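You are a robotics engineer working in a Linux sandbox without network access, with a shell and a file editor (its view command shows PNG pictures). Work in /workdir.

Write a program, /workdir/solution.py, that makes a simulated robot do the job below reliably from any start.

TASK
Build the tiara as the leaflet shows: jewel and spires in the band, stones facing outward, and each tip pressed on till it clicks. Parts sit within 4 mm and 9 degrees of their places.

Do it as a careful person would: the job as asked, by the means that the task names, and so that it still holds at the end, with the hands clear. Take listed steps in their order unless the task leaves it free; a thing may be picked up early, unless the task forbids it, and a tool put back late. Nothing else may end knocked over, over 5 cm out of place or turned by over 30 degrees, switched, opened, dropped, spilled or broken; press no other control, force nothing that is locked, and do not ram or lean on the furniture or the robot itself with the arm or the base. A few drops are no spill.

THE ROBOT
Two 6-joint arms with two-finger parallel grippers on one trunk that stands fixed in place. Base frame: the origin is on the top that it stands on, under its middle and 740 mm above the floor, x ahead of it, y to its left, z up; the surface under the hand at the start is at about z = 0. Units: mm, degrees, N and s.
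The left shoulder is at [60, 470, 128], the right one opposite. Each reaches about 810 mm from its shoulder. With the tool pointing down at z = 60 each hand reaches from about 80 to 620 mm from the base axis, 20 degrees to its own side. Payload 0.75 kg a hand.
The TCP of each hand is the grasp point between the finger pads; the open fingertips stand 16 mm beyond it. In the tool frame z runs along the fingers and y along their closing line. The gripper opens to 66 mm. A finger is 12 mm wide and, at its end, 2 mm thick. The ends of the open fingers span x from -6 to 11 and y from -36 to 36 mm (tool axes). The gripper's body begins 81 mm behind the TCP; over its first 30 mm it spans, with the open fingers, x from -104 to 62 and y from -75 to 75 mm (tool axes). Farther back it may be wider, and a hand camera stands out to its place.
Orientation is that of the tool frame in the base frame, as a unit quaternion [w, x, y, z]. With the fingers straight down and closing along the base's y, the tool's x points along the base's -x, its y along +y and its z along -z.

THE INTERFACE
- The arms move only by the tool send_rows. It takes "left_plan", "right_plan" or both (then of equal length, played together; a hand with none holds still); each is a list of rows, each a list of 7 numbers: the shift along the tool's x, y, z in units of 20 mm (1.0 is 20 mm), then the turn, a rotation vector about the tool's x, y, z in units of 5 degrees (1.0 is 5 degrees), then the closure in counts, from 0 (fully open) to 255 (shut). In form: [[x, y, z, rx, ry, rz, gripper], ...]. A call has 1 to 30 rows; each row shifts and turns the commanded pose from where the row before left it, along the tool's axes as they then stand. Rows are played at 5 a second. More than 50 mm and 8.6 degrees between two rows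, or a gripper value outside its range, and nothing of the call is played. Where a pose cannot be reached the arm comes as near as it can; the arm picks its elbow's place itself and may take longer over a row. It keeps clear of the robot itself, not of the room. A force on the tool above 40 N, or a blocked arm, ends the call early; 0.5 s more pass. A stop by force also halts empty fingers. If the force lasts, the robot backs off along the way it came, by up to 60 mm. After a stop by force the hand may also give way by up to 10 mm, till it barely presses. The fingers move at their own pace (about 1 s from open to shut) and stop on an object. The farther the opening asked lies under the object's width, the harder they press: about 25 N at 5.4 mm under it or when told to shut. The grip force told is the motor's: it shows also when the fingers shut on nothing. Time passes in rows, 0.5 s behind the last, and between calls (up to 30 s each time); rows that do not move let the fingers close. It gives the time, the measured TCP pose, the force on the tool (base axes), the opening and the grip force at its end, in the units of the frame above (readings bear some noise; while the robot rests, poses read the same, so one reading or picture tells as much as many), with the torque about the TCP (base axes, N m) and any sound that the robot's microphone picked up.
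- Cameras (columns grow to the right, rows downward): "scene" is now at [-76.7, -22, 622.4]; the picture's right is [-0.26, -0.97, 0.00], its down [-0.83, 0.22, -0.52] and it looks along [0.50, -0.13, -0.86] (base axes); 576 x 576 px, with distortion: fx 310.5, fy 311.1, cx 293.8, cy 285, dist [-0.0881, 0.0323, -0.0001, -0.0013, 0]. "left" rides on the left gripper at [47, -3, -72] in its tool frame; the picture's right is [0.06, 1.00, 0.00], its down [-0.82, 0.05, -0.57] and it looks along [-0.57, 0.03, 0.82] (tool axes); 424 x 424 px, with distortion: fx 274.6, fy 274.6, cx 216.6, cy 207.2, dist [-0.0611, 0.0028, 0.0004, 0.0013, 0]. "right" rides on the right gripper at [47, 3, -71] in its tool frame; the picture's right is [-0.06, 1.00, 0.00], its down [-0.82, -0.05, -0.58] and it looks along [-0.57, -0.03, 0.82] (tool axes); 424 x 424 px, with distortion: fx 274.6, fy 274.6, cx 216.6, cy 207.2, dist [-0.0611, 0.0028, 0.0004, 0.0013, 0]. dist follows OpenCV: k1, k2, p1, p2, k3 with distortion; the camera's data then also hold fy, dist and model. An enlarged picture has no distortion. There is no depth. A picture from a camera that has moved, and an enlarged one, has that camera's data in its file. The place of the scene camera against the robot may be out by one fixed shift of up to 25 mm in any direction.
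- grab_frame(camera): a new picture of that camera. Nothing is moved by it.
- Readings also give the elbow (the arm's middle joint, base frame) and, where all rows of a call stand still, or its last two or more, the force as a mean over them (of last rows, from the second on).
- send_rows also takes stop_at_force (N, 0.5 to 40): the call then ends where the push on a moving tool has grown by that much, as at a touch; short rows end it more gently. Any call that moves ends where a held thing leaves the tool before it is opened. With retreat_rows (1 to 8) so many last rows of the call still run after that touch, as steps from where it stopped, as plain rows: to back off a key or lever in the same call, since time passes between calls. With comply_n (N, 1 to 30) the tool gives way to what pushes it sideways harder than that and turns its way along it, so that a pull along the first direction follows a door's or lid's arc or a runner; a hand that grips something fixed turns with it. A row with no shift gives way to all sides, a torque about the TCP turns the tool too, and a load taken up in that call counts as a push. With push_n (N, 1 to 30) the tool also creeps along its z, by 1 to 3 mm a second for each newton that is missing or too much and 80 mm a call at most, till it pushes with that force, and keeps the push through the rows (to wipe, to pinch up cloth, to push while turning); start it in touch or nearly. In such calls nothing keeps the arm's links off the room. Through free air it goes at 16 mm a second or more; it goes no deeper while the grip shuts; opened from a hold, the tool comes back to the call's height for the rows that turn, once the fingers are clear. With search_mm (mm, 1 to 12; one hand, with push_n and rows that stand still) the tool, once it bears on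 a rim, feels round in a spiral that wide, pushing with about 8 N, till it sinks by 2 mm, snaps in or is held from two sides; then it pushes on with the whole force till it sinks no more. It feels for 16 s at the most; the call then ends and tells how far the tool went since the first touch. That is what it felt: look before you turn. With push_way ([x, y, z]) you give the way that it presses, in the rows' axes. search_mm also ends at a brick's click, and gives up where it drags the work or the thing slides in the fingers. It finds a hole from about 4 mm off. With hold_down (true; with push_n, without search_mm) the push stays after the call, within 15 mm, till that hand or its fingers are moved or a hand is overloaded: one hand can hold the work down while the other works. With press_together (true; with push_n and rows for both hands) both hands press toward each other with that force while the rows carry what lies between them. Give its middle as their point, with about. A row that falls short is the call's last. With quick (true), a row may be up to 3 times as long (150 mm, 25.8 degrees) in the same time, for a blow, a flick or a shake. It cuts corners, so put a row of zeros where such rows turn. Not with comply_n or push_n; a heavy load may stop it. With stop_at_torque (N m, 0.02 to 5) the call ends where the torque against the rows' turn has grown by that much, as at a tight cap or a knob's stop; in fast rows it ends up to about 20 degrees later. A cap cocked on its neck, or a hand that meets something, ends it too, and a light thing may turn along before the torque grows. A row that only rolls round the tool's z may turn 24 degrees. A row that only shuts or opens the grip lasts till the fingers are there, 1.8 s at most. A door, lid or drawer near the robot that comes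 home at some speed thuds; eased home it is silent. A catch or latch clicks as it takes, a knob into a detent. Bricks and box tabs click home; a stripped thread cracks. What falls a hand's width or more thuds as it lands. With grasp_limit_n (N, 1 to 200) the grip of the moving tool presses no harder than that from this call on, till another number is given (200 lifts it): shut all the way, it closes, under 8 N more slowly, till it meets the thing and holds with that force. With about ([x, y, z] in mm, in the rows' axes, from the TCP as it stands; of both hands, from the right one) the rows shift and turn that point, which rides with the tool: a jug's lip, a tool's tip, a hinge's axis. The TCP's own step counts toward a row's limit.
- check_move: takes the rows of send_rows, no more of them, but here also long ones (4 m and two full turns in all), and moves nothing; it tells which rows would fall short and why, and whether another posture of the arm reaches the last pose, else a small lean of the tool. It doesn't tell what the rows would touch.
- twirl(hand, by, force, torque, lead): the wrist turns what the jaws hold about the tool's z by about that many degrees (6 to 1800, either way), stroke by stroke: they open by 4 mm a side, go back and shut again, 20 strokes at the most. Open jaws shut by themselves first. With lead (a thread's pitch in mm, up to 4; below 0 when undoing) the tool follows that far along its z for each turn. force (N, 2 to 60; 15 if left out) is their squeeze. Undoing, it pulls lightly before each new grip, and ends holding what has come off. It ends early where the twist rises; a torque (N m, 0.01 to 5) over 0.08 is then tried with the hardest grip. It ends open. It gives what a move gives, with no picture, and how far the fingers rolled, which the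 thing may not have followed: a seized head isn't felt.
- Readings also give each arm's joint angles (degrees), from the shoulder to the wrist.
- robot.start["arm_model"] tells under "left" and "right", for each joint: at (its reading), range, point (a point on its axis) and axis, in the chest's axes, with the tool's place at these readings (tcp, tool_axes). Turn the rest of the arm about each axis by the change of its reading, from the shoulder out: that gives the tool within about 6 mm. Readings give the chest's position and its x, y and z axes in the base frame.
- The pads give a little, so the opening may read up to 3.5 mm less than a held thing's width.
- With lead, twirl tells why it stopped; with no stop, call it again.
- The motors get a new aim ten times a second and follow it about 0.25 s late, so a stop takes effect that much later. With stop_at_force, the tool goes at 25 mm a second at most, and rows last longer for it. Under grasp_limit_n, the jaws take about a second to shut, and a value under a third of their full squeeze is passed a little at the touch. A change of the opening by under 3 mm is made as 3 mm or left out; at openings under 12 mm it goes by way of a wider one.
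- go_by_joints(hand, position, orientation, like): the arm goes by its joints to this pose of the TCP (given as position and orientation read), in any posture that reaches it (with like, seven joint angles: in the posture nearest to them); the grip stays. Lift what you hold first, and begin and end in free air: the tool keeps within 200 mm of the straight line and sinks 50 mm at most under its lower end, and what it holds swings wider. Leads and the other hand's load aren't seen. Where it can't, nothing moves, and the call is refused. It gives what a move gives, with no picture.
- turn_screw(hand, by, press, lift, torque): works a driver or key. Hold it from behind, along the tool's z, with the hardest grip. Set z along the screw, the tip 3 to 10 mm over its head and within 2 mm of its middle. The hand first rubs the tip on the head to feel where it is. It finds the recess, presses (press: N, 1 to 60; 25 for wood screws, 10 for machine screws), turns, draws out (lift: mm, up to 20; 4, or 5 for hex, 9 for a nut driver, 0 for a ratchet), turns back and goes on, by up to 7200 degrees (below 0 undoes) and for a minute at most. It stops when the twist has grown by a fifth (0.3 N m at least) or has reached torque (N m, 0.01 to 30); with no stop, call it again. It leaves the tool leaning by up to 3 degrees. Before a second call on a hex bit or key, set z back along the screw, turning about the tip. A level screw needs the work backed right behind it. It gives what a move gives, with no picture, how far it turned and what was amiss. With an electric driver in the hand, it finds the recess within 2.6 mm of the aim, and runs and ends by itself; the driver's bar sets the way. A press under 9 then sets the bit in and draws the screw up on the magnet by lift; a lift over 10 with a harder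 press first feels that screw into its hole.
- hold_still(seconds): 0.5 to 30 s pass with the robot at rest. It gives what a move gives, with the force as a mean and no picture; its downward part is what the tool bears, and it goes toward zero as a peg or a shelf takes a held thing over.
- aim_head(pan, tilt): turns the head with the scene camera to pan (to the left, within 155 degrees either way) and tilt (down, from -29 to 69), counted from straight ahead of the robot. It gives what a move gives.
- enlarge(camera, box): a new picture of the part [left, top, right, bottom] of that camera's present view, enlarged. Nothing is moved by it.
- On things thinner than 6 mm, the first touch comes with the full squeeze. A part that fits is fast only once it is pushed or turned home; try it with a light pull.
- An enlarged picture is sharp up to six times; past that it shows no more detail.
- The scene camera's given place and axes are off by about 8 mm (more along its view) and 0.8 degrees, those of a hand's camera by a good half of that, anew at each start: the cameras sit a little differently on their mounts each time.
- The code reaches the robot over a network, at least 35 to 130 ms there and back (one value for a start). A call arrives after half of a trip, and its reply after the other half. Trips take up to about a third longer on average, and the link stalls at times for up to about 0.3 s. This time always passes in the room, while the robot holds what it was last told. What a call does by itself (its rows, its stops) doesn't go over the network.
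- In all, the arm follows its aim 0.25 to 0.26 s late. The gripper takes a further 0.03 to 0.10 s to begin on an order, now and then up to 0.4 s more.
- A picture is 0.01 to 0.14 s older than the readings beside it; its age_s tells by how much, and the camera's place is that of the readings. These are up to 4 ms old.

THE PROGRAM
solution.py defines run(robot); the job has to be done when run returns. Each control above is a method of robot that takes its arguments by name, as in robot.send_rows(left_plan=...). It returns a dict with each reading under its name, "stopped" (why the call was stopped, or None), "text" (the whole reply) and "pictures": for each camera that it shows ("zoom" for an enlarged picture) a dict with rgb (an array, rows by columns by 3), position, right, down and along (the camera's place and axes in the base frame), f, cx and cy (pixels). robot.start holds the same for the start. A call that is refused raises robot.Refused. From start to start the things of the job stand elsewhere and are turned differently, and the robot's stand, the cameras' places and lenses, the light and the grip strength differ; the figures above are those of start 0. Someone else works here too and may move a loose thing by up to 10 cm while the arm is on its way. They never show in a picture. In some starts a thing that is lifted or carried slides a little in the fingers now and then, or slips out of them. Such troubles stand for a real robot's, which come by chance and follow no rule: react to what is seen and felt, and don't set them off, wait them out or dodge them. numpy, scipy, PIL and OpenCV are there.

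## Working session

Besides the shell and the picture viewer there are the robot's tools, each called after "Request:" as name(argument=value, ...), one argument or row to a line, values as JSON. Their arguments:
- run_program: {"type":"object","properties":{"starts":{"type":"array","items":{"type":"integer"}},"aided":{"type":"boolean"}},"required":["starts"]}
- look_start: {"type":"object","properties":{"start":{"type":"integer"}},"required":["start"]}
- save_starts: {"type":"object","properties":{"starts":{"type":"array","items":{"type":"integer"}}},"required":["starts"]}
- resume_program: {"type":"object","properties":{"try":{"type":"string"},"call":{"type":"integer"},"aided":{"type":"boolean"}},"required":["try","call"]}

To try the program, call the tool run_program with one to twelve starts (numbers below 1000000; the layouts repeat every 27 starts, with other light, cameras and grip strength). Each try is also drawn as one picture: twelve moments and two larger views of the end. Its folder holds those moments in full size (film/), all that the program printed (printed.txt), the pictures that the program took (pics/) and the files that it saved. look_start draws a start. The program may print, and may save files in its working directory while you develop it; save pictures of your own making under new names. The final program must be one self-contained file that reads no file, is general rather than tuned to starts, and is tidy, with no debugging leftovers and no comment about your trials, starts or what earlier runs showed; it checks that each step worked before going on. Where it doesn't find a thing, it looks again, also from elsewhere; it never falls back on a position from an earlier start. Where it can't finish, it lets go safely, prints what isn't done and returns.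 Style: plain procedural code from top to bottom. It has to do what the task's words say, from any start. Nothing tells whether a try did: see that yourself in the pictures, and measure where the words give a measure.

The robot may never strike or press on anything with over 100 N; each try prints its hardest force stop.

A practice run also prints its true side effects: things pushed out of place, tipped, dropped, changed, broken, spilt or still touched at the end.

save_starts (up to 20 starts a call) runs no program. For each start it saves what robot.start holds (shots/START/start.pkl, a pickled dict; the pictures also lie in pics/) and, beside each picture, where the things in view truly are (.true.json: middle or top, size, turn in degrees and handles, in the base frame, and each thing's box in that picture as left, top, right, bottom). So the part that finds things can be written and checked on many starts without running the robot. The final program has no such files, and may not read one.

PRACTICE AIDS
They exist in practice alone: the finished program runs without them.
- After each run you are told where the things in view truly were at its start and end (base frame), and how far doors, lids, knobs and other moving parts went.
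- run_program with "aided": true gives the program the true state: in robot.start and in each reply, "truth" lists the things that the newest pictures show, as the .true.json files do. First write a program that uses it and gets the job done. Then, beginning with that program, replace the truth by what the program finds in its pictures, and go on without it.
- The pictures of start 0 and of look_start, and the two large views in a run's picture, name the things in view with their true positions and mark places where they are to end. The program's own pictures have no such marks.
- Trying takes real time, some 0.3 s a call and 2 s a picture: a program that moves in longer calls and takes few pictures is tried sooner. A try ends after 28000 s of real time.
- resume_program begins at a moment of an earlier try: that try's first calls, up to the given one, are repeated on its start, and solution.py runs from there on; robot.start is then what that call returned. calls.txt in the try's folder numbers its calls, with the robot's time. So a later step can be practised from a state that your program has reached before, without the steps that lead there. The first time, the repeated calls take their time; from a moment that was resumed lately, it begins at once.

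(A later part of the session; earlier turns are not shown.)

```bash
cd /workdir && cat src/10_arm.py src/20_cam.py src/30_cal.py
```

```text
# ---------------------------------------------------------------- arms

JOINT_AXES = (Z, Y, Y, Z, Y, Z)
JOINT_READINGS = [0, 1, 3, 4, 5, 6]
COMPLIANCE = np.array([0, 0.105, 0.105, 0.6, 0.37, 0])      # degrees for each N m
FRICTION = np.array([0.27, 0.21, 0.15, 0.11, 0.10, 0.29])   # degrees, without load
LOAD_FRICTION = np.array([0, 0.05, 0.05, 0.12, 0.08, 0])    # degrees for each N m
FULL_OPENING = 66.5


def picture_pose(picture):
    return frame(picture['position'], picture['right'], picture['along'])


def make_arm(robot, name):
    """An arm's links, from its model. Joint angles of the left arm are mirrored into those of a right one."""
    start = robot.start
    model = start['arm_model'][name]
    sign = 1 if name == 'right' else -1
    mirror = np.array([sign, 1, 1, sign, 1, sign])
    q = np.array(model['at'])[JOINT_READINGS] * mirror
    point = np.array(model['point'])
    upper = pose(turn=-Y * q[1])[:3, :3] @ pose(turn=-Z * q[0])[:3, :3] @ (point[3] - point[1])
    links = [point[1] + np.round(start['chest position']), 0 * Z, upper * [1, 0, 1],
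             Z * np.linalg.norm(point[5] - point[3]), 0 * Z, 0 * Z, Z * np.linalg.norm(model['tcp'] - point[5])]
    arm = Record(name=name, mirror=mirror, links=[pose(link) for link in links], q=q, grip=0, opening=FULL_OPENING,
                 bias=np.full(6, 0.06), bias_variance=np.full(6, 0.02), load=None)
    arm.bent_links = list(arm.links)
    take_readings(arm, start)
    arm.aim = arm.q.copy()
    arm.given_mount = inverse(chain(arm.links, arm.q)[-1]) @ picture_pose(start['pictures'][name])
    arm.mount = arm.given_mount
    return arm


def chain(links, q):
    """The frames of the six joints, each before its own turn, and that of the tool."""
    frames = [links[0]]
    for axis, angle, link in zip(JOINT_AXES, q, links[1:]):
        frames.append(frames[-1] @ pose(turn=axis * angle) @ link)
    return frames


def jacobian(frames, point):
    """How a point that rides on the tool shifts and turns with each degree of each joint."""
    axes = np.array([f[:3, :3] @ axis for f, axis in zip(frames, JOINT_AXES)])
    origins = np.array([f[:3, 3] for f in frames[:6]])
    return np.vstack([np.cross(axes, point - origins).T * RAD, axes.T])


def nominal_joints(arm, target):
    """Joint angles for a pose as the motors read it, with the elbow up, or None if it is out of reach."""
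    upper, fore = arm.links[2][:3, 3], arm.links[3][2, 3]
    wrist = target[:3, 3] - target[:3, 2] * arm.links[6][2, 3] - arm.links[0][:3, 3]
    length, span = np.linalg.norm(upper), np.linalg.norm(wrist)
    if not 40 < span < length + fore - 1:
        return None
    rise = np.arctan2(np.hypot(wrist[0], wrist[1]), wrist[2])
    shoulder = rise - np.arccos((length ** 2 + span ** 2 - fore ** 2) / (2 * length * span))
    bend = np.pi - np.arccos((length ** 2 + fore ** 2 - span ** 2) / (2 * length * fore))
    offset = np.arctan2(upper[0], upper[2])
    q = np.array([np.arctan2(wrist[1], wrist[0]), shoulder - offset, bend + offset]) / RAD
    r = (pose(turn=Z * q[0]) @ pose(turn=Y * (q[1] + q[2])))[:3, :3].T @ target[:3, :3]
    return np.r_[q, np.array([np.arctan2(r[1, 2], r[0, 2]), np.arccos(np.clip(r[2, 2], -1, 1)),
                              np.arctan2(r[2, 1], -r[2, 0])]) / RAD]


def joints_for(arm, target, near=None):
    """Joint readings at which the tool truly has this pose, or None."""
    q = nominal_joints(arm, target) if near is None else near
    if q is None:
        return None
    for _ in range(12):
        frames = chain(arm.bent_links, q)
        miss = gap_between(frames[-1], target)
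        if np.abs(miss).max() < 0.02:
            return q
        step = np.linalg.lstsq(jacobian(frames, frames[-1][:3, 3]), miss, rcond=1e-4)[0]
        q = q + step / max(1, np.abs(step).max() / 15)
    return None


def tool_of(arm, q=None):
    return chain(arm.bent_links, arm.q if q is None else q)[-1]


def take_readings(arm, reply):
    """Merges the rounded readings of joints, elbow and tool into finer joint angles."""
    name = arm.name
    q = np.array(reply[name + '_joint angles'])[JOINT_READINGS] * arm.mirror
    frames = chain(arm.links, q)
    tool, elbow = frames[-1][:3, 3], frames[2][:3, 3]
    rows = np.vstack([np.eye(6) / 0.035, jacobian(frames, tool)[:3] / 0.08,
                      jacobian(frames, elbow)[:3] * [1, 1, 0, 0, 0, 0] / 0.1])
    misses = np.r_[np.zeros(6), (reply[name + '_position'] - tool) / 0.08, (reply[name + '_elbow'] - elbow) / 0.1]
    arm.q = q + np.linalg.lstsq(rows, misses, rcond=None)[0]
    arm.opening = reply[name + '_width']
    arm.force = np.array(reply[name + '_force'])


def play(cell, arm, aims, opening=None, **options):
    """Sends the motors through these joint aims, one row each. Tells why the arm stopped early, if it did."""
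    if opening is not None:
        arm.grip = int(np.clip(round(255 * (1 - opening / FULL_OPENING)), 0, 255))
    rows, last = [], chain(arm.links, arm.aim)[-1]
    for aim in aims:
        target = chain(arm.links, aim)[-1]
        step = inverse(last) @ target
        rows.append([*map(float, step[:3, 3] / 20), *map(float, turn_of(step) / 5), arm.grip])
        last = target
    for first in range(0, len(rows), 30):
        reply = cell.robot.send_rows(**{arm.name + '_plan': rows[first:first + 30]}, **options)
        for each in cell.arms:
            take_readings(each, reply)
        arm.aim = aims[min(first + 30, len(rows)) - 1].copy()
        cell.reply = reply
        cell.sounds += str(reply.get('heard', ''))
        log_move(cell, arm, reply)  #DBG
        if reply['stopped']:
            arm.aim = aim_for(arm, arm.q, 0, 0)
            return reply['stopped']
    return None


def align_aim(cell, arm):
    """Gives the motors the pose that they are believed to aim at, since rows only add to their aim."""
    target = chain(arm.links, arm.aim)[-1]
    orientation = np.roll(Rotation.from_matrix(target[:3, :3]).as_quat(), 1)
    reply = cell.robot.go_by_joints(hand=arm.name, position=target[:3, 3].tolist(), orientation=orientation.tolist())
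    take_readings(arm, reply)
    log_move(cell, arm, reply)  #DBG


def in_steps(arm, start, end, stride):
    """Joint aims from start to end, so close that the tool goes about stride mm at most in a row."""
    frames = chain(arm.links, (start + end) / 2)
    change = jacobian(frames, frames[-1][:3, 3]) @ (end - start)
    turn = np.abs(end - start)
    count = max(np.linalg.norm(change[:3]) / stride, turn[:3].max() / stride * 8,
                (np.linalg.norm(change[3:]) + turn.max()) / 2 / min(6, stride / 2))
    return list(np.linspace(start, end, int(count) + 2)[1:])


def aim_for(arm, q, way, push):
    """The aim at which the soft joints come to rest at q, going this way and pushing down with this force."""
    frames = chain(arm.links, q)
    elbow, wrist, hand, finger = (-jacobian(frames, point)[2] / RAD / 1000 for point in (
        frames[2][:3, 3], frames[4][:3, 3], *carry(frames[6], [-115 * Z, 12 * Z])))
    torque = 11.3 * elbow * [1, 1, 1, 0, 0, 0] + 4.5 * wrist + 12 * hand - push * finger
    way = np.clip(way + push * finger * 4, -1, 1) if push else way
    return q - arm.bias - COMPLIANCE * torque + (FRICTION + LOAD_FRICTION * np.abs(torque)) * way


def follow(cell, arm, path, strides=30, opening=None, free=True, push=0.0):
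    """Moves through these joint readings. In free air it learns from where the joints come to rest."""
    aims, last, here = [], arm.aim, arm.q
    for q, stride in zip(path, np.broadcast_to(strides, len(path))):
        way = np.clip((q - here) / 0.06, -1, 1)
        aim = aim_for(arm, q, way, push)
        aims += in_steps(arm, last, aim, stride) + [aim] * int(stride > 15)
        last, here = aim, q
    if play(cell, arm, aims + [last], opening):
        align_aim(cell, arm)
        raise Trouble('the %s arm was stopped: %s' % (arm.name, cell.reply['stopped']))
    if free and np.abs(arm.q - here).max() > 1.5:
        note('SHORT', arm.q - here)  #DBG
        arm.aim = aim_for(arm, arm.q, 0, 0)
        align_aim(cell, arm)
        raise Trouble('the %s arm fell short of its goal' % arm.name)
    arm.bias_variance = np.minimum(arm.bias_variance + 0.0005 + len(aims) * 0.0002, 0.02)
    if free:
        gain = (np.abs(way) == 1) * arm.bias_variance / (arm.bias_variance + 0.02)
        arm.bias = np.clip(arm.bias + gain * (arm.q - here), -0.6, 0.7)
        arm.bias_variance = arm.bias_variance * (1 - gain)
# ---------------------------------------------------------------- cameras

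def project(view, points):
    p = carry(inverse(view.pose), points)
    return p[..., :2] / np.maximum(p[..., 2:], 1) * view.f + view.centre


def rays(view, pixels):
    flat = (np.asarray(pixels, float) - view.centre) / view.f
    return unit(np.concatenate([flat, np.ones_like(flat[..., :1])], -1) @ view.pose[:3, :3].T)


def on_level(view, pixels, z):
    """Where the lines of sight through these pixels meet the level plane at height z."""
    ray, eye = rays(view, pixels), view.pose[:3, 3]
    return eye + ray * (z - eye[2]) / np.minimum(ray[..., 2:], -1e-3)


def sample(image, pixels):
    flat = np.asarray(pixels, np.float32).reshape(-1, 2)
    width = min(len(flat), 1024) or 1
    grid = np.vstack([flat, np.zeros((-len(flat) % width + width, 2), np.float32)]).reshape(-1, width, 2)
    values = cv2.remap(image, grid, None, cv2.INTER_LINEAR, borderMode=cv2.BORDER_REPLICATE)
    return values.reshape(-1, *image.shape[2:])[:len(flat)].reshape(np.shape(pixels)[:-1] + image.shape[2:])


def in_picture(view, pixels, margin=4):
    return ((pixels > margin) & (pixels < len(view.rgb) - 1 - margin)).all(-1)


def camera_pose(cell, arm, q=None):
    """Where the arm's camera truly is; with no arm, the scene camera."""
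    return cell.scene_pose if arm is None else tool_of(arm, q) @ arm.mount


def look(cell, arm, point=None, span=0.0):
    """A picture without distortion: the whole view, or enlarged to span mm around a point."""
    name = arm.name if arm else 'scene'
    lens = cell.robot.start['pictures'][name]
    size = len(lens['rgb'])
    box = [0, 0, size, size]
    if point is not None:
        p = carry(inverse(camera_pose(cell, arm)), point)
        flat = p[:2] / max(p[2], 1)
        radius = min(flat @ flat, 1.5)
        middle = flat * (1 + lens['dist'][0] * radius + lens['dist'][1] * radius ** 2) * lens['f']
        half = np.clip(span / 2 * lens['f'] / max(p[2], 1), size / 12, size / 2)
        middle = np.clip(middle + [lens['cx'], lens['cy']], half, size - half)
        box = [int(round(edge)) for edge in (*(middle - half), *(middle + half))]
    picture = cell.robot.enlarge(camera=name, box=box)['pictures']['zoom']
    view = Record(arm=arm, rgb=np.asarray(picture['rgb'], np.float32), f=picture['f'], q=None, gradients=None,
                  centre=np.array([picture['cx'], picture['cy']]), wood=wood_hue(np.asarray(lens['rgb']) + 6.0))
    if arm:
        view.q = joints_for(Record(bent_links=arm.links), picture_pose(picture) @ inverse(arm.given_mount), arm.q)
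        view.q = arm.q if view.q is None else view.q
    view.pose = camera_pose(cell, arm, view.q)
    view.limbs = [limb for each in cell.arms for limb in limbs(each) if each is not arm or limb.name == 'finger']
    log_view(cell, view)  #DBG
    return view


def wood_hue(rgb):
    """The blueness of the table's wood, the least blue of the bright things in a wide picture, and its brightness."""
    blue, light = np.log(rgb[..., 2] / rgb[..., 0]), rgb.mean(2)
    bright = light >= min(80, np.percentile(light, 90))
    wood = np.percentile(blue[bright], 10)
    return wood, np.median(light[bright & (blue <= wood + 0.1)])


def hue_maps(view):
    """How much bluer than the table's wood each pixel is, and how bright against that wood."""
    rgb = cv2.GaussianBlur(view.rgb, (0, 0), 1.0) + 6
    blue, light = wood_hue(rgb)
    return np.log(rgb[..., 2] / rgb[..., 0]) - blue, rgb.mean(2) / light


def colours(view):
    """For each pixel, from 0 to 1: whether it is pink, and whether it is white or silver."""
    red, green, blue = np.log(cv2.GaussianBlur(view.rgb, (0, 0), 1.0) + 6).transpose(2, 0, 1)
    pink = np.clip(np.minimum(red - green - 0.3, red + blue - 2 * green - 0.1) / 0.2, 0, 1)
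    bluer = blue - red - view.wood[0]
    lighter = green - np.log(view.wood[1])
    pale = np.clip(np.min([bluer - 0.08, 0.75 - bluer, lighter - bluer + 1.2], axis=0) / 0.12, 0, 1)
    return np.dstack([pink, pale * (1 - pink)])


# ---------------------------------------------------------------- calibration
# One Kalman filter holds the places of the three mats, the scene camera's error and, for each arm,
# a small shift and turn at every joint, at the tool and at the camera. It is fed with the mats' edges.

MAT_TOP = 8.0
MAT_HALF_SIZES = np.array([[105.9, 90.9], [105.9, 95.9], [105.9, 75.9]])
SPIRE_MAT, BAND_MAT, TIP_MAT = range(3)
ERRORS_AT = {'scene': slice(9, 15), 'left': slice(15, 63), 'right': slice(63, 111)}


def start_filter(cell):
    spread = np.tile([0.35] * 3 + [0.06] * 3, (8, 1))
    spread[0] = [0.9] * 3 + [0.4] * 3
    spread[7] = [4.0] * 3 + [0.35] * 3
    for joint, axis in enumerate(JOINT_AXES):
        spread[joint, 3:] += axis * (0.45 if joint < 3 else 2.0)
    cell.state = np.zeros(111)
    cell.covariance = np.diag(np.r_[[30, 30, 3] * 3, [15] * 3, [0.8] * 3, spread.ravel(), spread.ravel()] ** 2)
    use_state(cell, cell.state)


def use_state(cell, state):
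    cell.state = state
    cell.mats = [pose((x, y, MAT_TOP), Z * yaw) for x, y, yaw in state[:9].reshape(3, 3)]
    cell.scene_pose = picture_pose(cell.robot.start['pictures']['scene']) @ pose(*state[9:15].reshape(2, 3))
    for arm in cell.arms:
        errors = [pose(*error) for error in state[ERRORS_AT[arm.name]].reshape(8, 2, 3)]
        arm.bent_links = [link @ error for link, error in zip(arm.links, errors)]
        arm.mount = arm.given_mount @ errors[7]


def camera_sensitivity(cell, view):
    """How the camera of this view shifts and turns with each number of the filter's state."""
    frames = [view.pose] if view.arm is None else chain(view.arm.bent_links, view.q) + [view.pose]
    blocks = []
    for f in frames:
        axes = f[:3, :3]
        blocks.append(np.block([[axes, np.cross(axes.T, view.pose[:3, 3] - f[:3, 3]).T * RAD], [0 * axes, axes]]))
    matrix = np.zeros((6, len(cell.state)))
    matrix[:, ERRORS_AT[view.arm.name if view.arm else 'scene']] = np.hstack(blocks)
    return matrix


def pixel_rates(view, points, normals, pivot):
    """How far the points move along their normals in the picture when they shift, or turn about the pivot."""
    p = carry(inverse(view.pose), points)
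    inward = -(normals * p[:, :2]).sum(1) / p[:, 2]
    rate = np.column_stack([normals, inward]) @ view.pose[:3, :3].T * view.f / p[:, 2:]
    return np.hstack([rate, np.cross(points - pivot, rate) * RAD])


def felt_mask(view):
    blue, light = hue_maps(view)
    return (blue > 0.45) & (light < 0.68) & (light > 0.15), (blue < 0.25) & (light > 0.28)


def felt_border(view):
    """Pixels where felt meets wood, with their normals toward the wood."""
    felt, wood = felt_mask(view)
    felt = cv2.morphologyEx(felt.astype(np.uint8), cv2.MORPH_OPEN, np.ones((3, 3)))
    outlines = cv2.findContours(felt, cv2.RETR_EXTERNAL, cv2.CHAIN_APPROX_NONE)[0]
    pixels = np.vstack([np.zeros((1, 2))] + [line[::2, 0] for line in outlines if len(line) > 60])
    soft = cv2.GaussianBlur(felt.astype(np.float32), (0, 0), 2.5)
    normals = -unit(sample(np.dstack([cv2.Sobel(soft, -1, 1, 0), cv2.Sobel(soft, -1, 0, 1)]), pixels))
    steps = np.arange(-3, 4.01, 0.5)
    red = sample(cv2.GaussianBlur(view.rgb[..., 0], (0, 0), 0.8), pixels[:, None] + steps[:, None] * normals[:, None])
    slope = red[:, 2:] - red[:, :-2]
    weight = np.maximum(slope - 0.6 * slope.max(1, keepdims=True), 0) + 1e-9
    pixels = pixels + normals * ((weight * steps[1:-1]).sum(1) / weight.sum(1))[:, None]
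    keep = in_picture(view, pixels, 6) & (slope.max(1) > 8) & (np.abs(steps[1:-1][slope.argmax(1)] - 0.5) < 2.6)
    keep &= sample(wood.astype(np.float32), pixels + 2.5 * normals) > 0.4
    return pixels[keep], normals[keep]


def border_misses(cell, view, pixels, normals, reach):
    """Pairs border pixels with the mats' sides: their distances, and how these change with camera and mats."""
    corners = np.array([[1, 1, 0], [-1, 1, 0], [-1, -1, 0], [1, -1, 0]])
    starts = np.array([carry(mat, corners * [*half, 0]) for mat, half in zip(cell.mats, MAT_HALF_SIZES)])
    sides = (np.roll(starts, -1, 1) - starts).reshape(-1, 3)
    starts = starts.reshape(-1, 3)
    share = ((on_level(view, pixels, MAT_TOP)[:, None] - starts) * sides).sum(2) / (sides ** 2).sum(1)
    nearest = starts + np.clip(share, 0, 1)[..., None] * sides
    seen = project(view, nearest)
    outward = unit(project(view, nearest + sides / 500) - seen) @ [[0, 1], [-1, 0]]
    distance = np.linalg.norm(pixels[:, None] - seen, axis=2) + 1e3 * ((outward * normals[:, None]).sum(2) < 0.85)
    index = np.flatnonzero(distance.min(1) < reach)
    side = distance[index].argmin(1)
    points, outward = nearest[index, side], outward[index, side]
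    by_mats = np.zeros((len(index), len(cell.state)))
    for m, mat in enumerate(cell.mats):
        rates = pixel_rates(view, points, outward, mat[:3, 3])[:, [0, 1, 5]]
        by_mats[:, 3 * m:3 * m + 3] = rates * (side // 4 == m)[:, None]
    misses = ((pixels[index] - seen[index, side]) * outward).sum(1)
    return misses, -pixel_rates(view, points, outward, view.pose[:3, 3]), by_mats


def calibrate(cell, view, reaches=(60, 40, 25, 15, 8, 4, 2.5, 1.5, 1.2)):
    """Updates the filter with the mats' edges in this view, if they fit. Tells whether they did."""
    pixels, normals = felt_border(view)
    if len(pixels) < 60:
        return False
    prior, count = cell.state, len(cell.state)
    information = np.zeros((count + 6, count + 6))
    information[:count, :count] = np.linalg.inv(cell.covariance)
    information[count:, count:] = np.diag(np.array([0.15] * 3 + [0.02] * 3) ** -2.0)
    change = np.zeros(count + 6)
    for reach in reaches:
        view.pose = nudged(camera_pose(cell, view.arm, view.q), change[count:])
        misses, by_camera, by_mats = border_misses(cell, view, pixels, normals, reach)
        rows = np.hstack([by_camera @ camera_sensitivity(cell, view) + by_mats, by_camera])
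        noise = max(reach / 3, 0.6)
        weights = 1 / (noise ** 2 + 4 * misses ** 2)
        total = information + rows.T @ (rows * weights[:, None])
        change = np.linalg.solve(total, rows.T @ (weights * (misses + rows @ change)))
        use_state(cell, prior + change[:count])
    surprise = change @ information @ change
    good = len(misses) > max(50, 0.6 * len(pixels)) and surprise < 45
    note('cal', view.arm and view.arm.name, len(misses), len(pixels), 'rms %.2f surprise %.1f' % (misses.std() if len(misses) else 0, surprise), good)  #DBG
    if good:
        cell.covariance = np.linalg.inv(total)[:count, :count]
    else:
        use_state(cell, prior)
    view.pose = camera_pose(cell, view.arm, view.q)
    return good


def top_view(view, image, z, x_range, y_range, grain=1.0):
    """The image laid out on the level plane at height z, with the base coordinates of its cells."""
    x, y = np.meshgrid(np.arange(*x_range, grain), np.arange(*y_range, grain), indexing='ij')
    points = np.dstack([x, y, np.full_like(x, z)])
    pixels = project(view, points)
    inside = in_picture(view, pixels, 1)
    return sample(image, pixels) * inside.reshape(inside.shape + (1,) * (image.ndim - 2)), points


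def find_mats(cell):
    """Finds the three felt mats, which lie side by side, in the scene picture."""
    view = look(cell, None)
    felt, points = top_view(view, felt_mask(view)[0].astype(np.float32), MAT_TOP, (20, 560), (-650, 350))
    felt = cv2.morphologyEx((felt > 0.5).astype(np.uint8), cv2.MORPH_OPEN, np.ones((3, 3)))
    felt = cv2.morphologyEx(felt, cv2.MORPH_CLOSE, np.ones((11, 11)))
    count, labels, stats, _ = cv2.connectedComponentsWithStats(felt)
    found = []
    for label in 1 + np.argsort(-stats[1:, cv2.CC_STAT_AREA]):
        (x, y), sides, yaw = cv2.minAreaRect(points[labels == label][:, :2].astype(np.float32))
        if 120 < min(sides) and max(sides) < 250 and len(found) < 3:
            found.append([x, y, (yaw + 45) % 90 - 45])
    if len(found) < 3:
        return False
    use_state(cell, np.r_[np.ravel(sorted(found, key=lambda mat: -mat[1])), cell.state[9:]])
    return calibrate(cell, view, (12, 8, 5, 3, 2, 1.5, 1.2))
```

```bash
cd /workdir && cat src/40_fit.py src/50_room.py
```

```text
# ---------------------------------------------------------------- finding a known shape by its edges

def hidden(points, eye, things, margin):
    """Which points the things, grown by the margin, hide from the eye."""
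    result = np.zeros(len(points), bool)
    if not len(points):
        return result
    middle = points.mean(0)
    axis, radius = unit(middle - eye), np.linalg.norm(points - middle, axis=1).max()
    for thing in things:
        offset = carry(thing.pose, thing.shape.middle) - eye
        if np.linalg.norm(offset - axis * (offset @ axis)) > radius + np.linalg.norm(thing.shape.half):
            continue
        back = inverse(thing.pose)
        local, source = carry(back, points), carry(back, eye)
        sight = unit(local - source)
        for solid in thing.shape.solids:
            near = np.flatnonzero(np.linalg.norm(np.cross(sight, solid.middle - source), axis=1) < solid.radius + 2)
            if len(near):
                at_point = local[near] @ solid.planes[:, :3].T + solid.planes[:, 3] - margin
                slope = solid.planes[:, :3] @ source + solid.planes[:, 3] - margin - at_point + 1e-9
                crossing = -at_point / slope
                enter = np.where(slope < 0, crossing, 0).max(1)
                result[near] |= np.maximum(enter, 0) < np.where(slope > 0, crossing, 1).min(1).clip(None, 1)
    return result


def visible_edges(view, thing, others):
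    """Indices of the thing's edge points that should show in this view."""
    form, eye = thing.shape, view.pose[:3, 3]
    facing = (form.faces * unit(carry(inverse(thing.pose), eye) - form.points)[:, None]).sum(2)
    index = np.flatnonzero((facing.max(1) > 0) & ((facing.min(1) < 0) | form.crease))
    index = index[in_picture(view, project(view, carry(thing.pose, form.points[index])))]
    index = index[::len(index) // 700 + 1]
    points = carry(thing.pose, form.points[index])
    return index[~hidden(points, eye, [thing], -0.03) & ~hidden(points, eye, others + view.limbs, 0.3)]


def edge_peaks(view, pixels, normals, reach):
    """The strength (0 to 1) and the exact offset of edges along each pixel's normal, at every whole offset."""
    if view.gradients is None:
        soft = cv2.GaussianBlur(np.sqrt(view.rgb + 10) * 22, (0, 0), 0.9)
        gx, gy = cv2.Sobel(soft, -1, 1, 0) / 8, cv2.Sobel(soft, -1, 0, 1) / 8
        view.gradients = np.dstack([(gx * gx).mean(2), (gx * gy).mean(2), (gy * gy).mean(2)])
    steps = np.arange(-reach - 1, reach + 2)
    xx, xy, yy = sample(view.gradients, pixels[:, None] + steps[:, None] * normals[:, None]).transpose(2, 0, 1)
    nx, ny = normals.T[..., None]
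    across = np.maximum(xx * nx * nx + 2 * xy * nx * ny + yy * ny * ny, 0)
    clarity = np.clip((across - 4 * (xx + yy - across)) / (across + 12), 0, 1)[:, 1:-1]
    before, here, after = (np.sqrt(across[:, k:len(steps) - 2 + k]) for k in range(3))
    offsets = steps[1:-1] + np.clip((after - before) / (4 * here - 2 * before - 2 * after + 1e-6), -0.5, 0.5)
    return clarity * (here > before) * (here >= after), offsets


def edge_table(views, thing, indices, spread, slack, reach=None):
    """Edges near the thing's outline in all views, and how the outline moves with each unknown."""
    rates, places = [], []
    for k, (view, index) in enumerate(zip(views, indices)):
        points = carry(thing.pose, thing.shape.points[index])
        pixels = project(view, points)
        ahead = project(view, points + 0.1 * thing.shape.tangents[index] @ thing.pose[:3, :3].T)
        normals = unit(ahead - pixels) @ [[0, 1], [-1, 0]]
        rate = np.zeros((len(index), spread.shape[1] + 2 * len(views)))
        rate[:, :spread.shape[1]] = pixel_rates(view, points, normals, thing.pose[:3, 3]) @ spread
        scale = view.f / np.linalg.norm(thing.pose[:3, 3] - view.pose[:3, 3])
        rate[:, spread.shape[1] + 2 * k:][:, :2] = normals * scale * slack
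        rates.append(rate)
        places.append((view, pixels, normals))
    rates = np.vstack(rates)
    reach = reach or int(min(3 * np.linalg.norm(rates, axis=1).max() + 4, 90))
    strengths, offsets = zip(*[edge_peaks(*place, reach) for place in places])
    return rates, np.vstack(strengths), np.vstack(offsets)


def settle(rates, strengths, offsets, guess, base, widths):
    """Pulls the outline onto the nearest edges. The unknowns count from base, in units of their spread."""
    rows = np.arange(len(rates))
    for width in widths:
        misses = offsets - (rates @ guess)[:, None]
        fitness = strengths * np.exp(-0.5 * (misses / width) ** 2)
        best = fitness.argmax(1)
        weights = fitness[rows, best] / (2 * width ** 2 + 1)
        total = rates.T @ (rates * weights[:, None]) + np.eye(len(guess))
        guess = guess + np.linalg.solve(total, rates.T @ (weights * misses[rows, best]) - guess - base)
    return guess, fitness.max(1), total


def freedom(axes, shifts, turns, pivot=(0, 0, 0)):
    """The ways in which a pose may be off: shifts along and turns about the axes, round a pivot offset from it."""
    axes = axes[:3, :3]
    return np.block([[axes * shifts, np.cross(pivot, axes.T).T * RAD * turns], [0 * axes, axes * turns]])


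def fit(views, thing, others, spread, slack=0.15):
    """Moves the thing to where its edges show in the views. Gives the share of them that is borne out."""
    others, thing.support = [each for each in others if each is not thing], 0.0
    indices = [visible_edges(view, thing, others) for view in views]
    if sum(map(len, indices)) < 12:
        return 0.0
    rates, strengths, offsets = edge_table(views, thing, indices, spread, slack)
    reach, size = strengths.shape[1] // 2, rates.shape[1]
    width = max(reach / 14, 1.2)
    few = np.arange(0, len(rates), len(rates) // 200 + 1)
    blurred = np.minimum(gaussian_filter1d(strengths[few], width, axis=1) * width * 2.5, 1)
    blurred[:, [0, -1]] = 0
    guesses = np.random.default_rng(0).normal(size=(3000, size)) * np.linspace(0, 1.3, 3000)[:, None] ** 0.25
    columns = np.clip(np.rint(guesses @ rates[few].T).astype(int) + reach, 0, 2 * reach)
    scores = blurred[np.arange(len(few)), columns].mean(1)
    trials = [settle(rates, strengths, offsets, guesses[k], 0, np.geomspace(2 * width, 1.2, 6))
              for k in [0, *np.argsort(-scores)[:7]]]
    step = max(trials, key=lambda trial: trial[1].mean() - 0.002 * trial[0] @ trial[0])[0]
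    start, unknowns, count = thing.pose, np.zeros(size), spread.shape[1]
    for widths in ((2.5, 1.8, 1.3), (1.5, 1.1, 1.0)):
        unknowns[:count] += step[:count]
        thing.pose = nudged(start, spread @ unknowns[:count])
        indices = [visible_edges(view, thing, others) for view in views]
        if sum(map(len, indices)) < 12:
            return 0.0
        table = edge_table(views, thing, indices, spread, slack, int(6 + 40 * slack))
        step, fitness, total = settle(*table, step * (np.arange(size) >= count), unknowns, widths)
    thing.pose = nudged(start, spread @ (unknowns + step)[:count])
    for view, slip in zip(views, step[count:].reshape(-1, 2) * slack):
        view.slip = slip
    thing.doubt = spread @ np.linalg.inv(total)[:count, :count] @ spread.T
    thing.support = (fitness - 0.25).sum()
    log_fit(views, thing, indices, fitness, start, step[count:] * slack)  #DBG
    return fitness.mean()


# ---------------------------------------------------------------- the room, and keeping clear of it
LEAFLET_SLOPE = 0.5

def straight_edge(along, across):
    """The line across = a + b * along that most of the samples lie on, and those samples."""
    pairs = np.random.default_rng(0).integers(len(along), size=(200, 2)).T
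    slopes = (across[pairs[0]] - across[pairs[1]]) / (along[pairs[0]] - along[pairs[1]] + 0.01)
    on_line = np.abs(across[pairs[0], None] + slopes[:, None] * (along - along[pairs[0], None]) - across) < 3
    on_line = on_line[np.argmax(on_line.sum(1) * (np.abs(slopes) < 0.25))]
    return np.polyfit(along[on_line], across[on_line], 1)[::-1], along[on_line]


def find_room(cell):
    """Finds the fixed things: the robot's feet, the leaflet behind and the wall on the right."""
    view = look(cell, None)
    blue = hue_maps(view)[0]
    far = cell.mats[BAND_MAT][0, 3] + 125
    paper, points = top_view(view, blue, 0, (far, far + 260), (-480, 200), 2)
    paper = paper > 0.22
    ahead = np.cumsum(paper, 0)
    foot = paper[:-20] & (ahead[20:] - ahead[:-20] > 16)
    columns = foot.any(0)
    if columns.sum() < 80:
        return False
    (x, slope), ys = straight_edge(points[0, columns, 1], points[foot.argmax(0)[columns], 0, 0])
    leaflet = [(x + slope * y + back, y, z) for y in (ys.min() - 12, 900)
               for back, z in ((-4, 0), (LEAFLET_SLOPE * 300 - 4, 300), (200, 300), (200, 0))]
    plaster, points = top_view(view, blue, 0, (220, 520), (-760, -540), 2)
    plaster, points = plaster[:, ::-1] > 0.17, points[:, ::-1]
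    beside = np.cumsum(plaster, 1)
    foot = plaster[:, :-12] & (beside[:, 12:] - beside[:, :-12] > 10)
    rows = foot.any(1)
    (y, slant), _ = straight_edge(points[rows, 0, 0], points[0, foot.argmax(1)[rows], 1]) if rows.sum() > 50 \
        else ((-760, 0), None)
    wall = [(x, y + slant * x + back, z) for x in (-400, 900) for back in (4, -300) for z in (0, 900)]
    note('room', 'leaflet x %.0f slope %.2f y %.0f..%.0f' % (x, slope, ys.min(), ys.max()), 'wall %.0f %.2f' % (y, slant))  #DBG
    feet = [carry(pose(arm.links[0][:3, 3] * [1, 1, 0]), lathed([(radius, 0), (radius, height)], 24))
            for arm in cell.arms for radius, height in ((119, 70), (60, 160))]
    pole = [lathed([(62, 0), (62, 30), (40, 60)], 8), lathed([(40, 0), (40, 700)], 8)]
    other_kit = carry(cell.mats[SPIRE_MAT], box((-130, 330), (112, 500), (-8, 20)))
    cell.walls = [convex(corners) for corners in [leaflet, wall, other_kit, *feet, *pole]]
    return True


def lay_out_mats(cell):
    """Puts the mats, with their holders and pegs and what stands in them, where the filter has them."""
    mats = [carry(mat, box((-x - 4, x + 4), (-y - 4, y + 4), (-30, 0)))
            for mat, (x, y) in zip(cell.mats, MAT_HALF_SIZES)]
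    cell.floors = [convex(corners) for corners in [box((-900, 900), (-900, 900), (-300, 0)), *mats]]
    places = [cell.mats[SPIRE_MAT] @ holder for holder in HOLDERS] + [cell.mats[TIP_MAT] @ peg for peg in PEGS]
    for fixture, place in zip(cell.fixtures, places):
        put(cell, fixture, place)


def put(cell, part, at):
    """Notes the part's new pose, and with it the poses of all that sits on the part."""
    for guest in cell.parts:
        if guest.host is part:
            put(cell, guest, at @ inverse(part.pose) @ guest.pose)
    part.pose = at


def ground(cell, points):
    """The height of the mat or the table under the points."""
    below = np.asarray(points) * [1, 1, 0] - 10 * Z
    return MAT_TOP * np.any([distance_to(mat, below) < 0 for mat in cell.floors[1:]], axis=0)


def limbs(arm, q=None, opening=None):
    """The arm's moving parts, as things."""
    frames = chain(arm.bent_links, arm.q if q is None else q)
    q = arm.q if q is None else q
    jaws = [frames[-1] @ np.diag([1, side, 1, 1]) @ pose(Y * (arm.opening if opening is None else opening) / 2)
            for side in (1, -1)]
    return [thing('finger', jaw, form) for form in (FINGER_TIP, FINGER_ROOT) for jaw in jaws] + [
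        thing('hand', frames[-1], HAND), thing('forearm', frames[2] @ pose(turn=Y * q[2]), FOREARM),
        thing('upper arm', frames[1] @ pose(turn=Y * q[1]), UPPER_ARM)]


def cloud_of(things):
    return np.vstack([np.zeros((0, 3))] + [carry(each.pose, each.shape.cloud) for each in things])


def with_guests(cell, part):
    return [part] + [each for guest in cell.parts if guest.host is part for each in with_guests(cell, guest)]


def others_than(cell, *parts):
    """All that stands about, but for these parts and what sits on them."""
    but = [id(each) for part in parts if part for each in with_guests(cell, part)]
    return [each for each in cell.fixtures + cell.parts if id(each) not in but]


def other_arm(cell, arm):
    return cell.left if arm is cell.right else cell.right


def obstacles(cell, arm):
    """Points on all that stands about, and on the other arm."""
    return cloud_of(others_than(cell, arm.load) + limbs(other_arm(cell, arm)))


def distance_from(things, cloud, limit=25.0):
    """How near the points come to the things, up to the limit."""
    for each in things:
        local = carry(inverse(each.pose), cloud)
        local = local[(np.abs(local - each.shape.middle) < each.shape.half + max(limit, 0)).all(1)]
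        if len(local):
            limit = min(limit, *(distance_to(solid, local).min() for solid in each.shape.solids))
    return limit


def clearance(cell, moving, cloud, limit=25.0):
    """How near the moving things come to the points or to the room, up to the limit."""
    points = cloud_of(moving)
    for solid in cell.floors + cell.walls:
        limit = min(limit, distance_to(solid, points).min())
    return distance_from(moving, cloud, limit) if limit > 0 else limit


def joint_room(arm, q):
    """How many degrees the joints are from their limits, from a stretched elbow and from a straight wrist."""
    return min(q[1] + 95, 68 - q[1], (q[2] - 24) * 1.5, 168 - q[2], 170 - abs(q[3]), q[4] - 16, 122 - q[4],
               171 - abs(q[5]))
```

```bash
cd /workdir && cat src/55_find.py src/60_move.py
```

```text
# ---------------------------------------------------------------- finding the loose parts

TIPS = ('crystal tip', 'pearl tip')
HEAD = 9.0
RING = np.array([heading(azimuth)[:2] for azimuth in range(0, 360, 20)])
RESTS = [(0, 0)] + [(90, azimuth) for azimuth in range(0, 360, 30)] + [(149, azimuth) for azimuth in range(0, 360, 60)]


def scenery(cell):
    return cell.parts + cell.fixtures


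def lowest(part, at=None):
    return carry(part.pose if at is None else at, part.shape.points)[:, 2].min()


def at_rest(cell, name, spot, tilt, azimuth):
    """A tip that rests with its head over the spot, tilted toward the azimuth."""
    tip = thing(name, pose(spot, Z * azimuth) @ pose(turn=Y * tilt) @ pose(-Z * HEAD))
    tip.pose = shifted(tip.pose, Z * (ground(cell, spot) - lowest(tip)))
    return tip


def table_spots(cell, middle, span, grain):
    """A grid of places round the middle at which the head of a loose tip could be."""
    steps = np.arange(-span / 2, span / 2, grain)
    spots = (middle + steps[:, None, None] * X + steps[:, None] * Y).reshape(-1, 3)
    spots[:, 2] = ground(cell, spots) + 8
    return spots[np.all([distance_to(wall, spots) > -4 for wall in cell.walls], axis=0)]


def tip_likeness(view, spots, known):
    """For each spot: how much this view shows a crystal there, and a pearl. Not a number where it can't tell."""
    likeness = np.full((len(spots), 2), np.nan)
    pixels = project(view, spots)
    radii = 7.3 * view.f / np.linalg.norm(spots - view.pose[:3, 3], axis=1)[:, None]
    seen = np.flatnonzero(in_picture(view, pixels, radii * 1.2))
    seen = seen[~hidden(spots[seen] + 7 * rays(view, pixels[seen]), view.pose[:3, 3], view.limbs + known, 1.0)]
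    likeness[seen] = 0
    if len(seen):
        radius = np.median(radii[seen])
        shades = colours(view)
        inside = sample(cv2.GaussianBlur(shades, (0, 0), radius / 2.6), pixels[seen])
        likely, inside = seen[inside.max(1) > 0.5], inside[inside.max(1) > 0.5]
        middles, spokes = pixels[likely, None], radii[likely, None] * RING
        outside = sample(shades, middles + 1.5 * spokes).mean(1)
        edges = edge_peaks(view, (middles + spokes).reshape(-1, 2), np.tile(RING, (len(likely), 1)),
                           int(radius * 0.16) + 1)[0]
        roundness = edges.max(1).reshape(-1, len(RING)).mean(1)
        likeness[likely, 0] = inside[:, 0] - outside[:, 0]
        likeness[likely, 1] = (inside[:, 1] - 2 * inside[:, 0]) * roundness * (1 - 0.3 * outside[:, 1])
    return likeness


def spot_tips(views, spots, known):
    """The tips that these views show beside the known things, the clearest first, as (likeness, name, spot)."""
    likeness = np.array([tip_likeness(view, spots, known) for view in views])
    likeness = np.nansum(likeness, 0) / np.maximum(np.isfinite(likeness).sum(0), 1)
    found = []
    while likeness.max() > 0.35:
        best, kind = np.unravel_index(likeness.argmax(), likeness.shape)
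        found.append((likeness.max(), TIPS[kind], spots[best]))
        likeness[np.linalg.norm(spots[:, :2] - spots[best, :2], axis=1) < 12.5] = 0
    return found


def fit_resting_tip(cell, views, name, spot, known):
    """Tries the ways in which a tip can rest at the spot. Gives the best one, and how well it fits."""
    trials = []
    for tilt, azimuth in RESTS:
        tip = at_rest(cell, name, spot, tilt, azimuth)
        spread = freedom(np.eye(4), (1.3, 1.3, 0.5), (1, 1, 14 * (tilt > 0)), tip.pose[:3, 2] * HEAD)
        tip.score = fit(views, tip, known, spread, 0.25)
        trials.append(tip)
    trials.sort(key=lambda tip: -tip.support)
    if hasattr(trials[0], 'last_fit'): DBG.fits.append(trials[0].last_fit)  #DBG
    note('rests', len(DBG.fits) - 1, name, [(int(np.arccos(t.pose[2, 2]) / RAD), int(azimuth_of(t.pose[:3, 2])), int(t.support), round(float(t.score), 2)) for t in trials[:5]])  #DBG
    return trials[0]


def refit(cell, views, part, spread, slack, least):
    """Fits the part anew, and with it all that sits on it, unless the fit is poorer than least. Tells which."""
    trial = thing(part.name, part.pose)
    good = fit(views, trial, [each for each in scenery(cell) if each is not part], spread, slack) >= least
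    if good:
        put(cell, part, trial.pose)
    return good


def find_band(cell, views):
    """Searches the whole table for the band's pale ring, and fits the band to it. Tells whether it fits."""
    grain, size = 3, 33
    maps = [top_view(view, colours(view)[..., 1], 18, (0, 600), (-640, 240), grain) for view in views]
    points = maps[0][1]
    seen = sum(in_picture(view, project(view, points), 1) for view in views)
    pale = (sum(each for each, _ in maps) / np.maximum(seen, 1)).astype(np.float32)
    for wall in cell.walls:
        pale[distance_to(wall, points) < 0] = 0
    x, y = np.mgrid[-size:size + 1, -size:size + 1] * grain
    off_ring = np.abs(np.hypot(x, y) - 73.5)
    scores = []
    for azimuth in range(0, 360, 10):
        angle = np.abs(wrap(np.arctan2(y, x) / RAD - azimuth))
        ring = (off_ring < np.where(angle < 93, 5, 3)) & (angle < 146)
        beside = (off_ring > 11) & (off_ring < 18) | (off_ring < 5) & (angle > 152)
        scores.append(cv2.filter2D(pale, -1, ring / ring.sum() - beside / beside.sum(), borderType=cv2.BORDER_CONSTANT))
    turn, *where = np.unravel_index(np.argmax(scores), np.shape(scores))
    note('band ring %.2f' % np.max(scores), points[tuple(where)], turn * 10)  #DBG
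    middle = points[tuple(where)] * [1, 1, 0]
    views = look_from_all(cell, middle + 15 * Z, 230)
    trials = []
    for azimuth in 10 * turn + np.array([0, -14, 14]):
        trial = thing('band', pose(middle, Z * azimuth))
        feet = ground(cell, carry(trial.pose, trial.shape.cloud))
        trial.pose[2, 3] = feet.max() * (1 if feet.mean() > 6 else 0.8)
        tilt = 0.3 if np.ptp(feet) == 0 else 3
        for share in (1, 0.3):
            spread = freedom(trial.pose, (3, 3, tilt / 2), (tilt, tilt, 4)) * share
            trial.score = fit(views, trial, others_than(cell, cell.band), spread, 0.3)
        trials.append(trial)
    best = max(trials, key=lambda trial: trial.score)
    if best.score > 0.3:
        put(cell, cell.band, best.pose)
    return best.score > 0.3


def head_of(tip):
    return carry(tip.pose, Z * HEAD)


def loose_tips(cell):
    return [part for part in cell.parts if part.name in TIPS and part.host is None]


def find_tips(cell, views):
    """Looks all over the table for as many tips of each kind as are still to go on."""
    cell.parts = [part for part in cell.parts if part.name not in TIPS or part.host is not None]
    known = scenery(cell)
    for likeness, name, spot in spot_tips(views, table_spots(cell, np.array([290, -230, 0]), 800, 1.5), known):
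        if likeness > 0.45 and sum(part.name == name for part in cell.parts) < sum(n == name for n, _ in PRESSINGS):
            near = [view for view in views if in_picture(view, project(view, spot), 30)]
            cell.parts.append(fit_resting_tip(cell, near[:2], name, spot, known))
            note('tip %.2f' % likeness, spot)  #DBG


def find_tip_again(cell, tip):
    """Takes a close look at a tip and at its neighbours. Tells whether it is still about where it was."""
    views = look_from_all(cell, head_of(tip), 80)
    tips = loose_tips(cell)
    known = others_than(cell, *tips)
    here = False
    for likeness, name, spot in spot_tips(views, table_spots(cell, head_of(tip), 56, 1.0), known):
        same = min(tips, key=lambda each: np.linalg.norm(head_of(each) - spot) + 99 * (each.name != name), default=None)
        note('again %.2f' % likeness, name, spot, same and head_of(same))  #DBG
        if same and same.name == name and np.linalg.norm(head_of(same) - spot) < 24:
            seen = fit_resting_tip(cell, views, name, spot, others_than(cell, same))
            if seen.score > 0.25:
                same.pose, here = seen.pose, here or same is tip
                tips = [each for each in tips if each is not same]
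    return here


def find_again(cell, part, point):
    """Takes a close look at a part, round this point. Tells whether it is still about where it was."""
    if part.name in TIPS:
        return find_tip_again(cell, part)
    if part is cell.band:
        return refit(cell, look_from_all(cell, point, 110), part, freedom(part.pose, (1, 1, 0.4), (0.4, 0.4, 0.8)), 0.3, 0.3)
    views = look_from_all(cell, carry(part.pose, part.shape.middle), HEIGHTS[part.name] + 15)
    return refit(cell, views, part, freedom(part.pose, (2, 2, 0.2), (1.5, 1.5, 1.5), part.pose[:3, 2] * 7), 0.25, 0.33)


# ---------------------------------------------------------------- moving

RAISES = [(0, 0), (-7, -9), (-16, 0), (0, -20), (-24, -24)]
ROOM = 14.0
JOINT_LEVERS = np.array([9, 9, 7, 4, 4, 2])


def moving_things(cell, arm, q, opening=None):
    things = limbs(arm, q, opening)
    if arm.load:
        change = things[4].pose @ arm.hold @ inverse(arm.load.pose)
        things += [thing(part.name, change @ part.pose) for part in with_guests(cell, arm.load)]
    return things


def feasible(cell, arm, target, cloud, opening=None, margin=10.0):
    """Joint readings for this pose of the tool, if it is in easy reach and clear by the margin."""
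    q = nominal_joints(arm, target)
    if q is None or joint_room(arm, q) < 0:
        return None
    q = joints_for(arm, target, q)
    if q is None or clearance(cell, moving_things(cell, arm, q, opening), cloud, margin) < margin:
        return None
    return q


def way_is_free(cell, arm, start, end, cloud, margin):
    """Whether the straight way in joint space keeps clear by the margin."""
    shares = np.linspace(0, 1, int(np.abs(end - start) @ JOINT_LEVERS / 22) + 3)[1:-1]
    return all(clearance(cell, moving_things(cell, arm, start + share * (end - start)), cloud, margin) >= margin
               for share in sorted(shares, key=lambda share: share * len(shares) * 0.618 % 1))


def way_up(cell, arm, q, cloud):
    """Joint readings straight up from q till the arm is well clear, and the room that it has there."""
    path, room = [], []
    while q is not None and len(path) < 8 and max(room, default=0) < ROOM:
        path.append(q)
        room.append(clearance(cell, moving_things(cell, arm, q), cloud, ROOM))
        q = joints_for(arm, shifted(tool_of(arm, q), Z * 15), q)
        q = q if q is not None and joint_room(arm, q) > -8 else None
    return path[:np.argmax(room) + 1], max(room)


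def route(cell, arm, start, goal, cloud, margin):
    """Joint readings that lead from start to goal, raising the arm on the way as far as need be."""
    if way_is_free(cell, arm, start, goal, cloud, margin):
        return [goal]
    lifted = [joints_for(arm, shifted(tool_of(arm, q), Z * rise), q) for q in (start, goal) for rise in (0, 35, 75, 125)]
    vias = [q + [0, shoulder, elbow, 0, 0, 0] for q in lifted if q is not None for shoulder, elbow in RAISES]
    nodes = [start, goal] + [q for q in vias if joint_room(arm, q) > -8
                             and clearance(cell, moving_things(cell, arm, q), cloud, ROOM) >= ROOM]
    lengths = np.abs(np.array(nodes)[:, None] - nodes) @ JOINT_LEVERS + 40
    checked = set()
    while True:
        following = dijkstra(lengths, indices=1, return_predecessors=True)[1]
        if following[0] < 0:
            raise Trouble('no free way for the %s arm' % arm.name)
        path = [0]
        while path[-1] != 1:
            i, j = path[-1], following[path[-1]]
            if (i, j) not in checked and not way_is_free(cell, arm, nodes[i], nodes[j], cloud, margin):
                lengths[i, j] = lengths[j, i] = 0
                break
            checked.add((i, j))
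            path.append(j)
        else:
            return [nodes[i] for i in path[1:]]


def travel(cell, arm, target, opening=None):
    """Takes the tool straight up till it is clear, over by a free way, and straight down to the target."""
    goal = joints_for(arm, target)
    if goal is None:
        raise Trouble('the %s arm is at the end of its reach' % arm.name)
    cloud = obstacles(cell, arm)
    up, room_here = way_up(cell, arm, arm.q, cloud)
    if opening is not None and abs(opening - arm.opening) > 3:
        if len(up) > 1:
            follow(cell, arm, up[1:], 8)
        set_grip(cell, arm, opening)
        up, room_here = way_up(cell, arm, arm.q, cloud)
    down, room_there = way_up(cell, arm, goal, cloud)
    over = route(cell, arm, up[-1], down[-1], cloud, min(room_here, room_there) - 3)
    follow(cell, arm, up[1:] + over + down[-2::-1], [8] * len(up[1:]) + [32] * len(over) + [8] * len(down[1:]))


def glide(cell, arm, target, stride=5.0, free=True, push=0.0):
    """Takes the tool along a straight line to the target."""
    path, here, q = [], tool_of(arm), arm.q
    gap = gap_between(here, target)
    for share in np.linspace(0, 1, int(np.abs(gap).max() / 15) + 2)[1:]:
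        q = joints_for(arm, nudged(here, gap * share), q)
        if q is None:
            raise Trouble('the %s arm is at the end of its reach' % arm.name)
        path.append(q)
    follow(cell, arm, path, stride, free=free, push=push)


def home_in(cell, arm, target, point, tolerance, tries=6):
    """Corrects the tool's pose till this point of it is within the tolerance. Gives the error that is left."""
    for attempt in range(tries + 1):
        miss = carry(target, point) - carry(tool_of(arm), point)
        if np.linalg.norm(miss) < tolerance * (1 + attempt / 8) or attempt == tries:
            note('home_in', attempt, miss)  #DBG
            return miss
        glide(cell, arm, target)


def set_grip(cell, arm, opening):
    play(cell, arm, [arm.aim], opening)


def facing(arm, point, azimuth, lean, distance, above=0.2):
    """The tool's pose from which its camera sees the point at this distance, this far above the picture's middle."""
    tool = tool_pose((0, 0, 0), azimuth, lean)
    return shifted(tool, point - carry(tool @ arm.mount, unit([0, -above, 1]) * distance))


def park(cell, arm):
    """Takes the arm out of the way, to where its camera watches the band."""
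    band = cell.mats[BAND_MAT][:3, 3]
    cloud = obstacles(cell, arm)
    for x, z, lean in ((330, 190, 20), (350, 190, 8), (350, 230, 0), (310, 260, 0)):
        position = np.array([x, 340 if arm is cell.left else -440, z])
        target = tool_pose(position, azimuth_of(position - band), lean)
        q = feasible(cell, arm, target, cloud, FULL_OPENING)
        if q is not None:
            if np.abs(q - arm.q).max() > 2:
                travel(cell, arm, target, FULL_OPENING)
                calibrate(cell, look(cell, arm, band, 330))
            return
    raise Trouble('no place to park the %s arm' % arm.name)


def look_from_all(cell, point, span):
    """Enlarged pictures of the point from every camera that faces it."""
    views = []
    for arm in (*cell.arms, None):
        p = carry(inverse(camera_pose(cell, arm)), point)
        if np.abs(p[:2]).max() < 0.72 * p[2] or arm is None:
            views.append(look(cell, arm, point, span))
    return views
```

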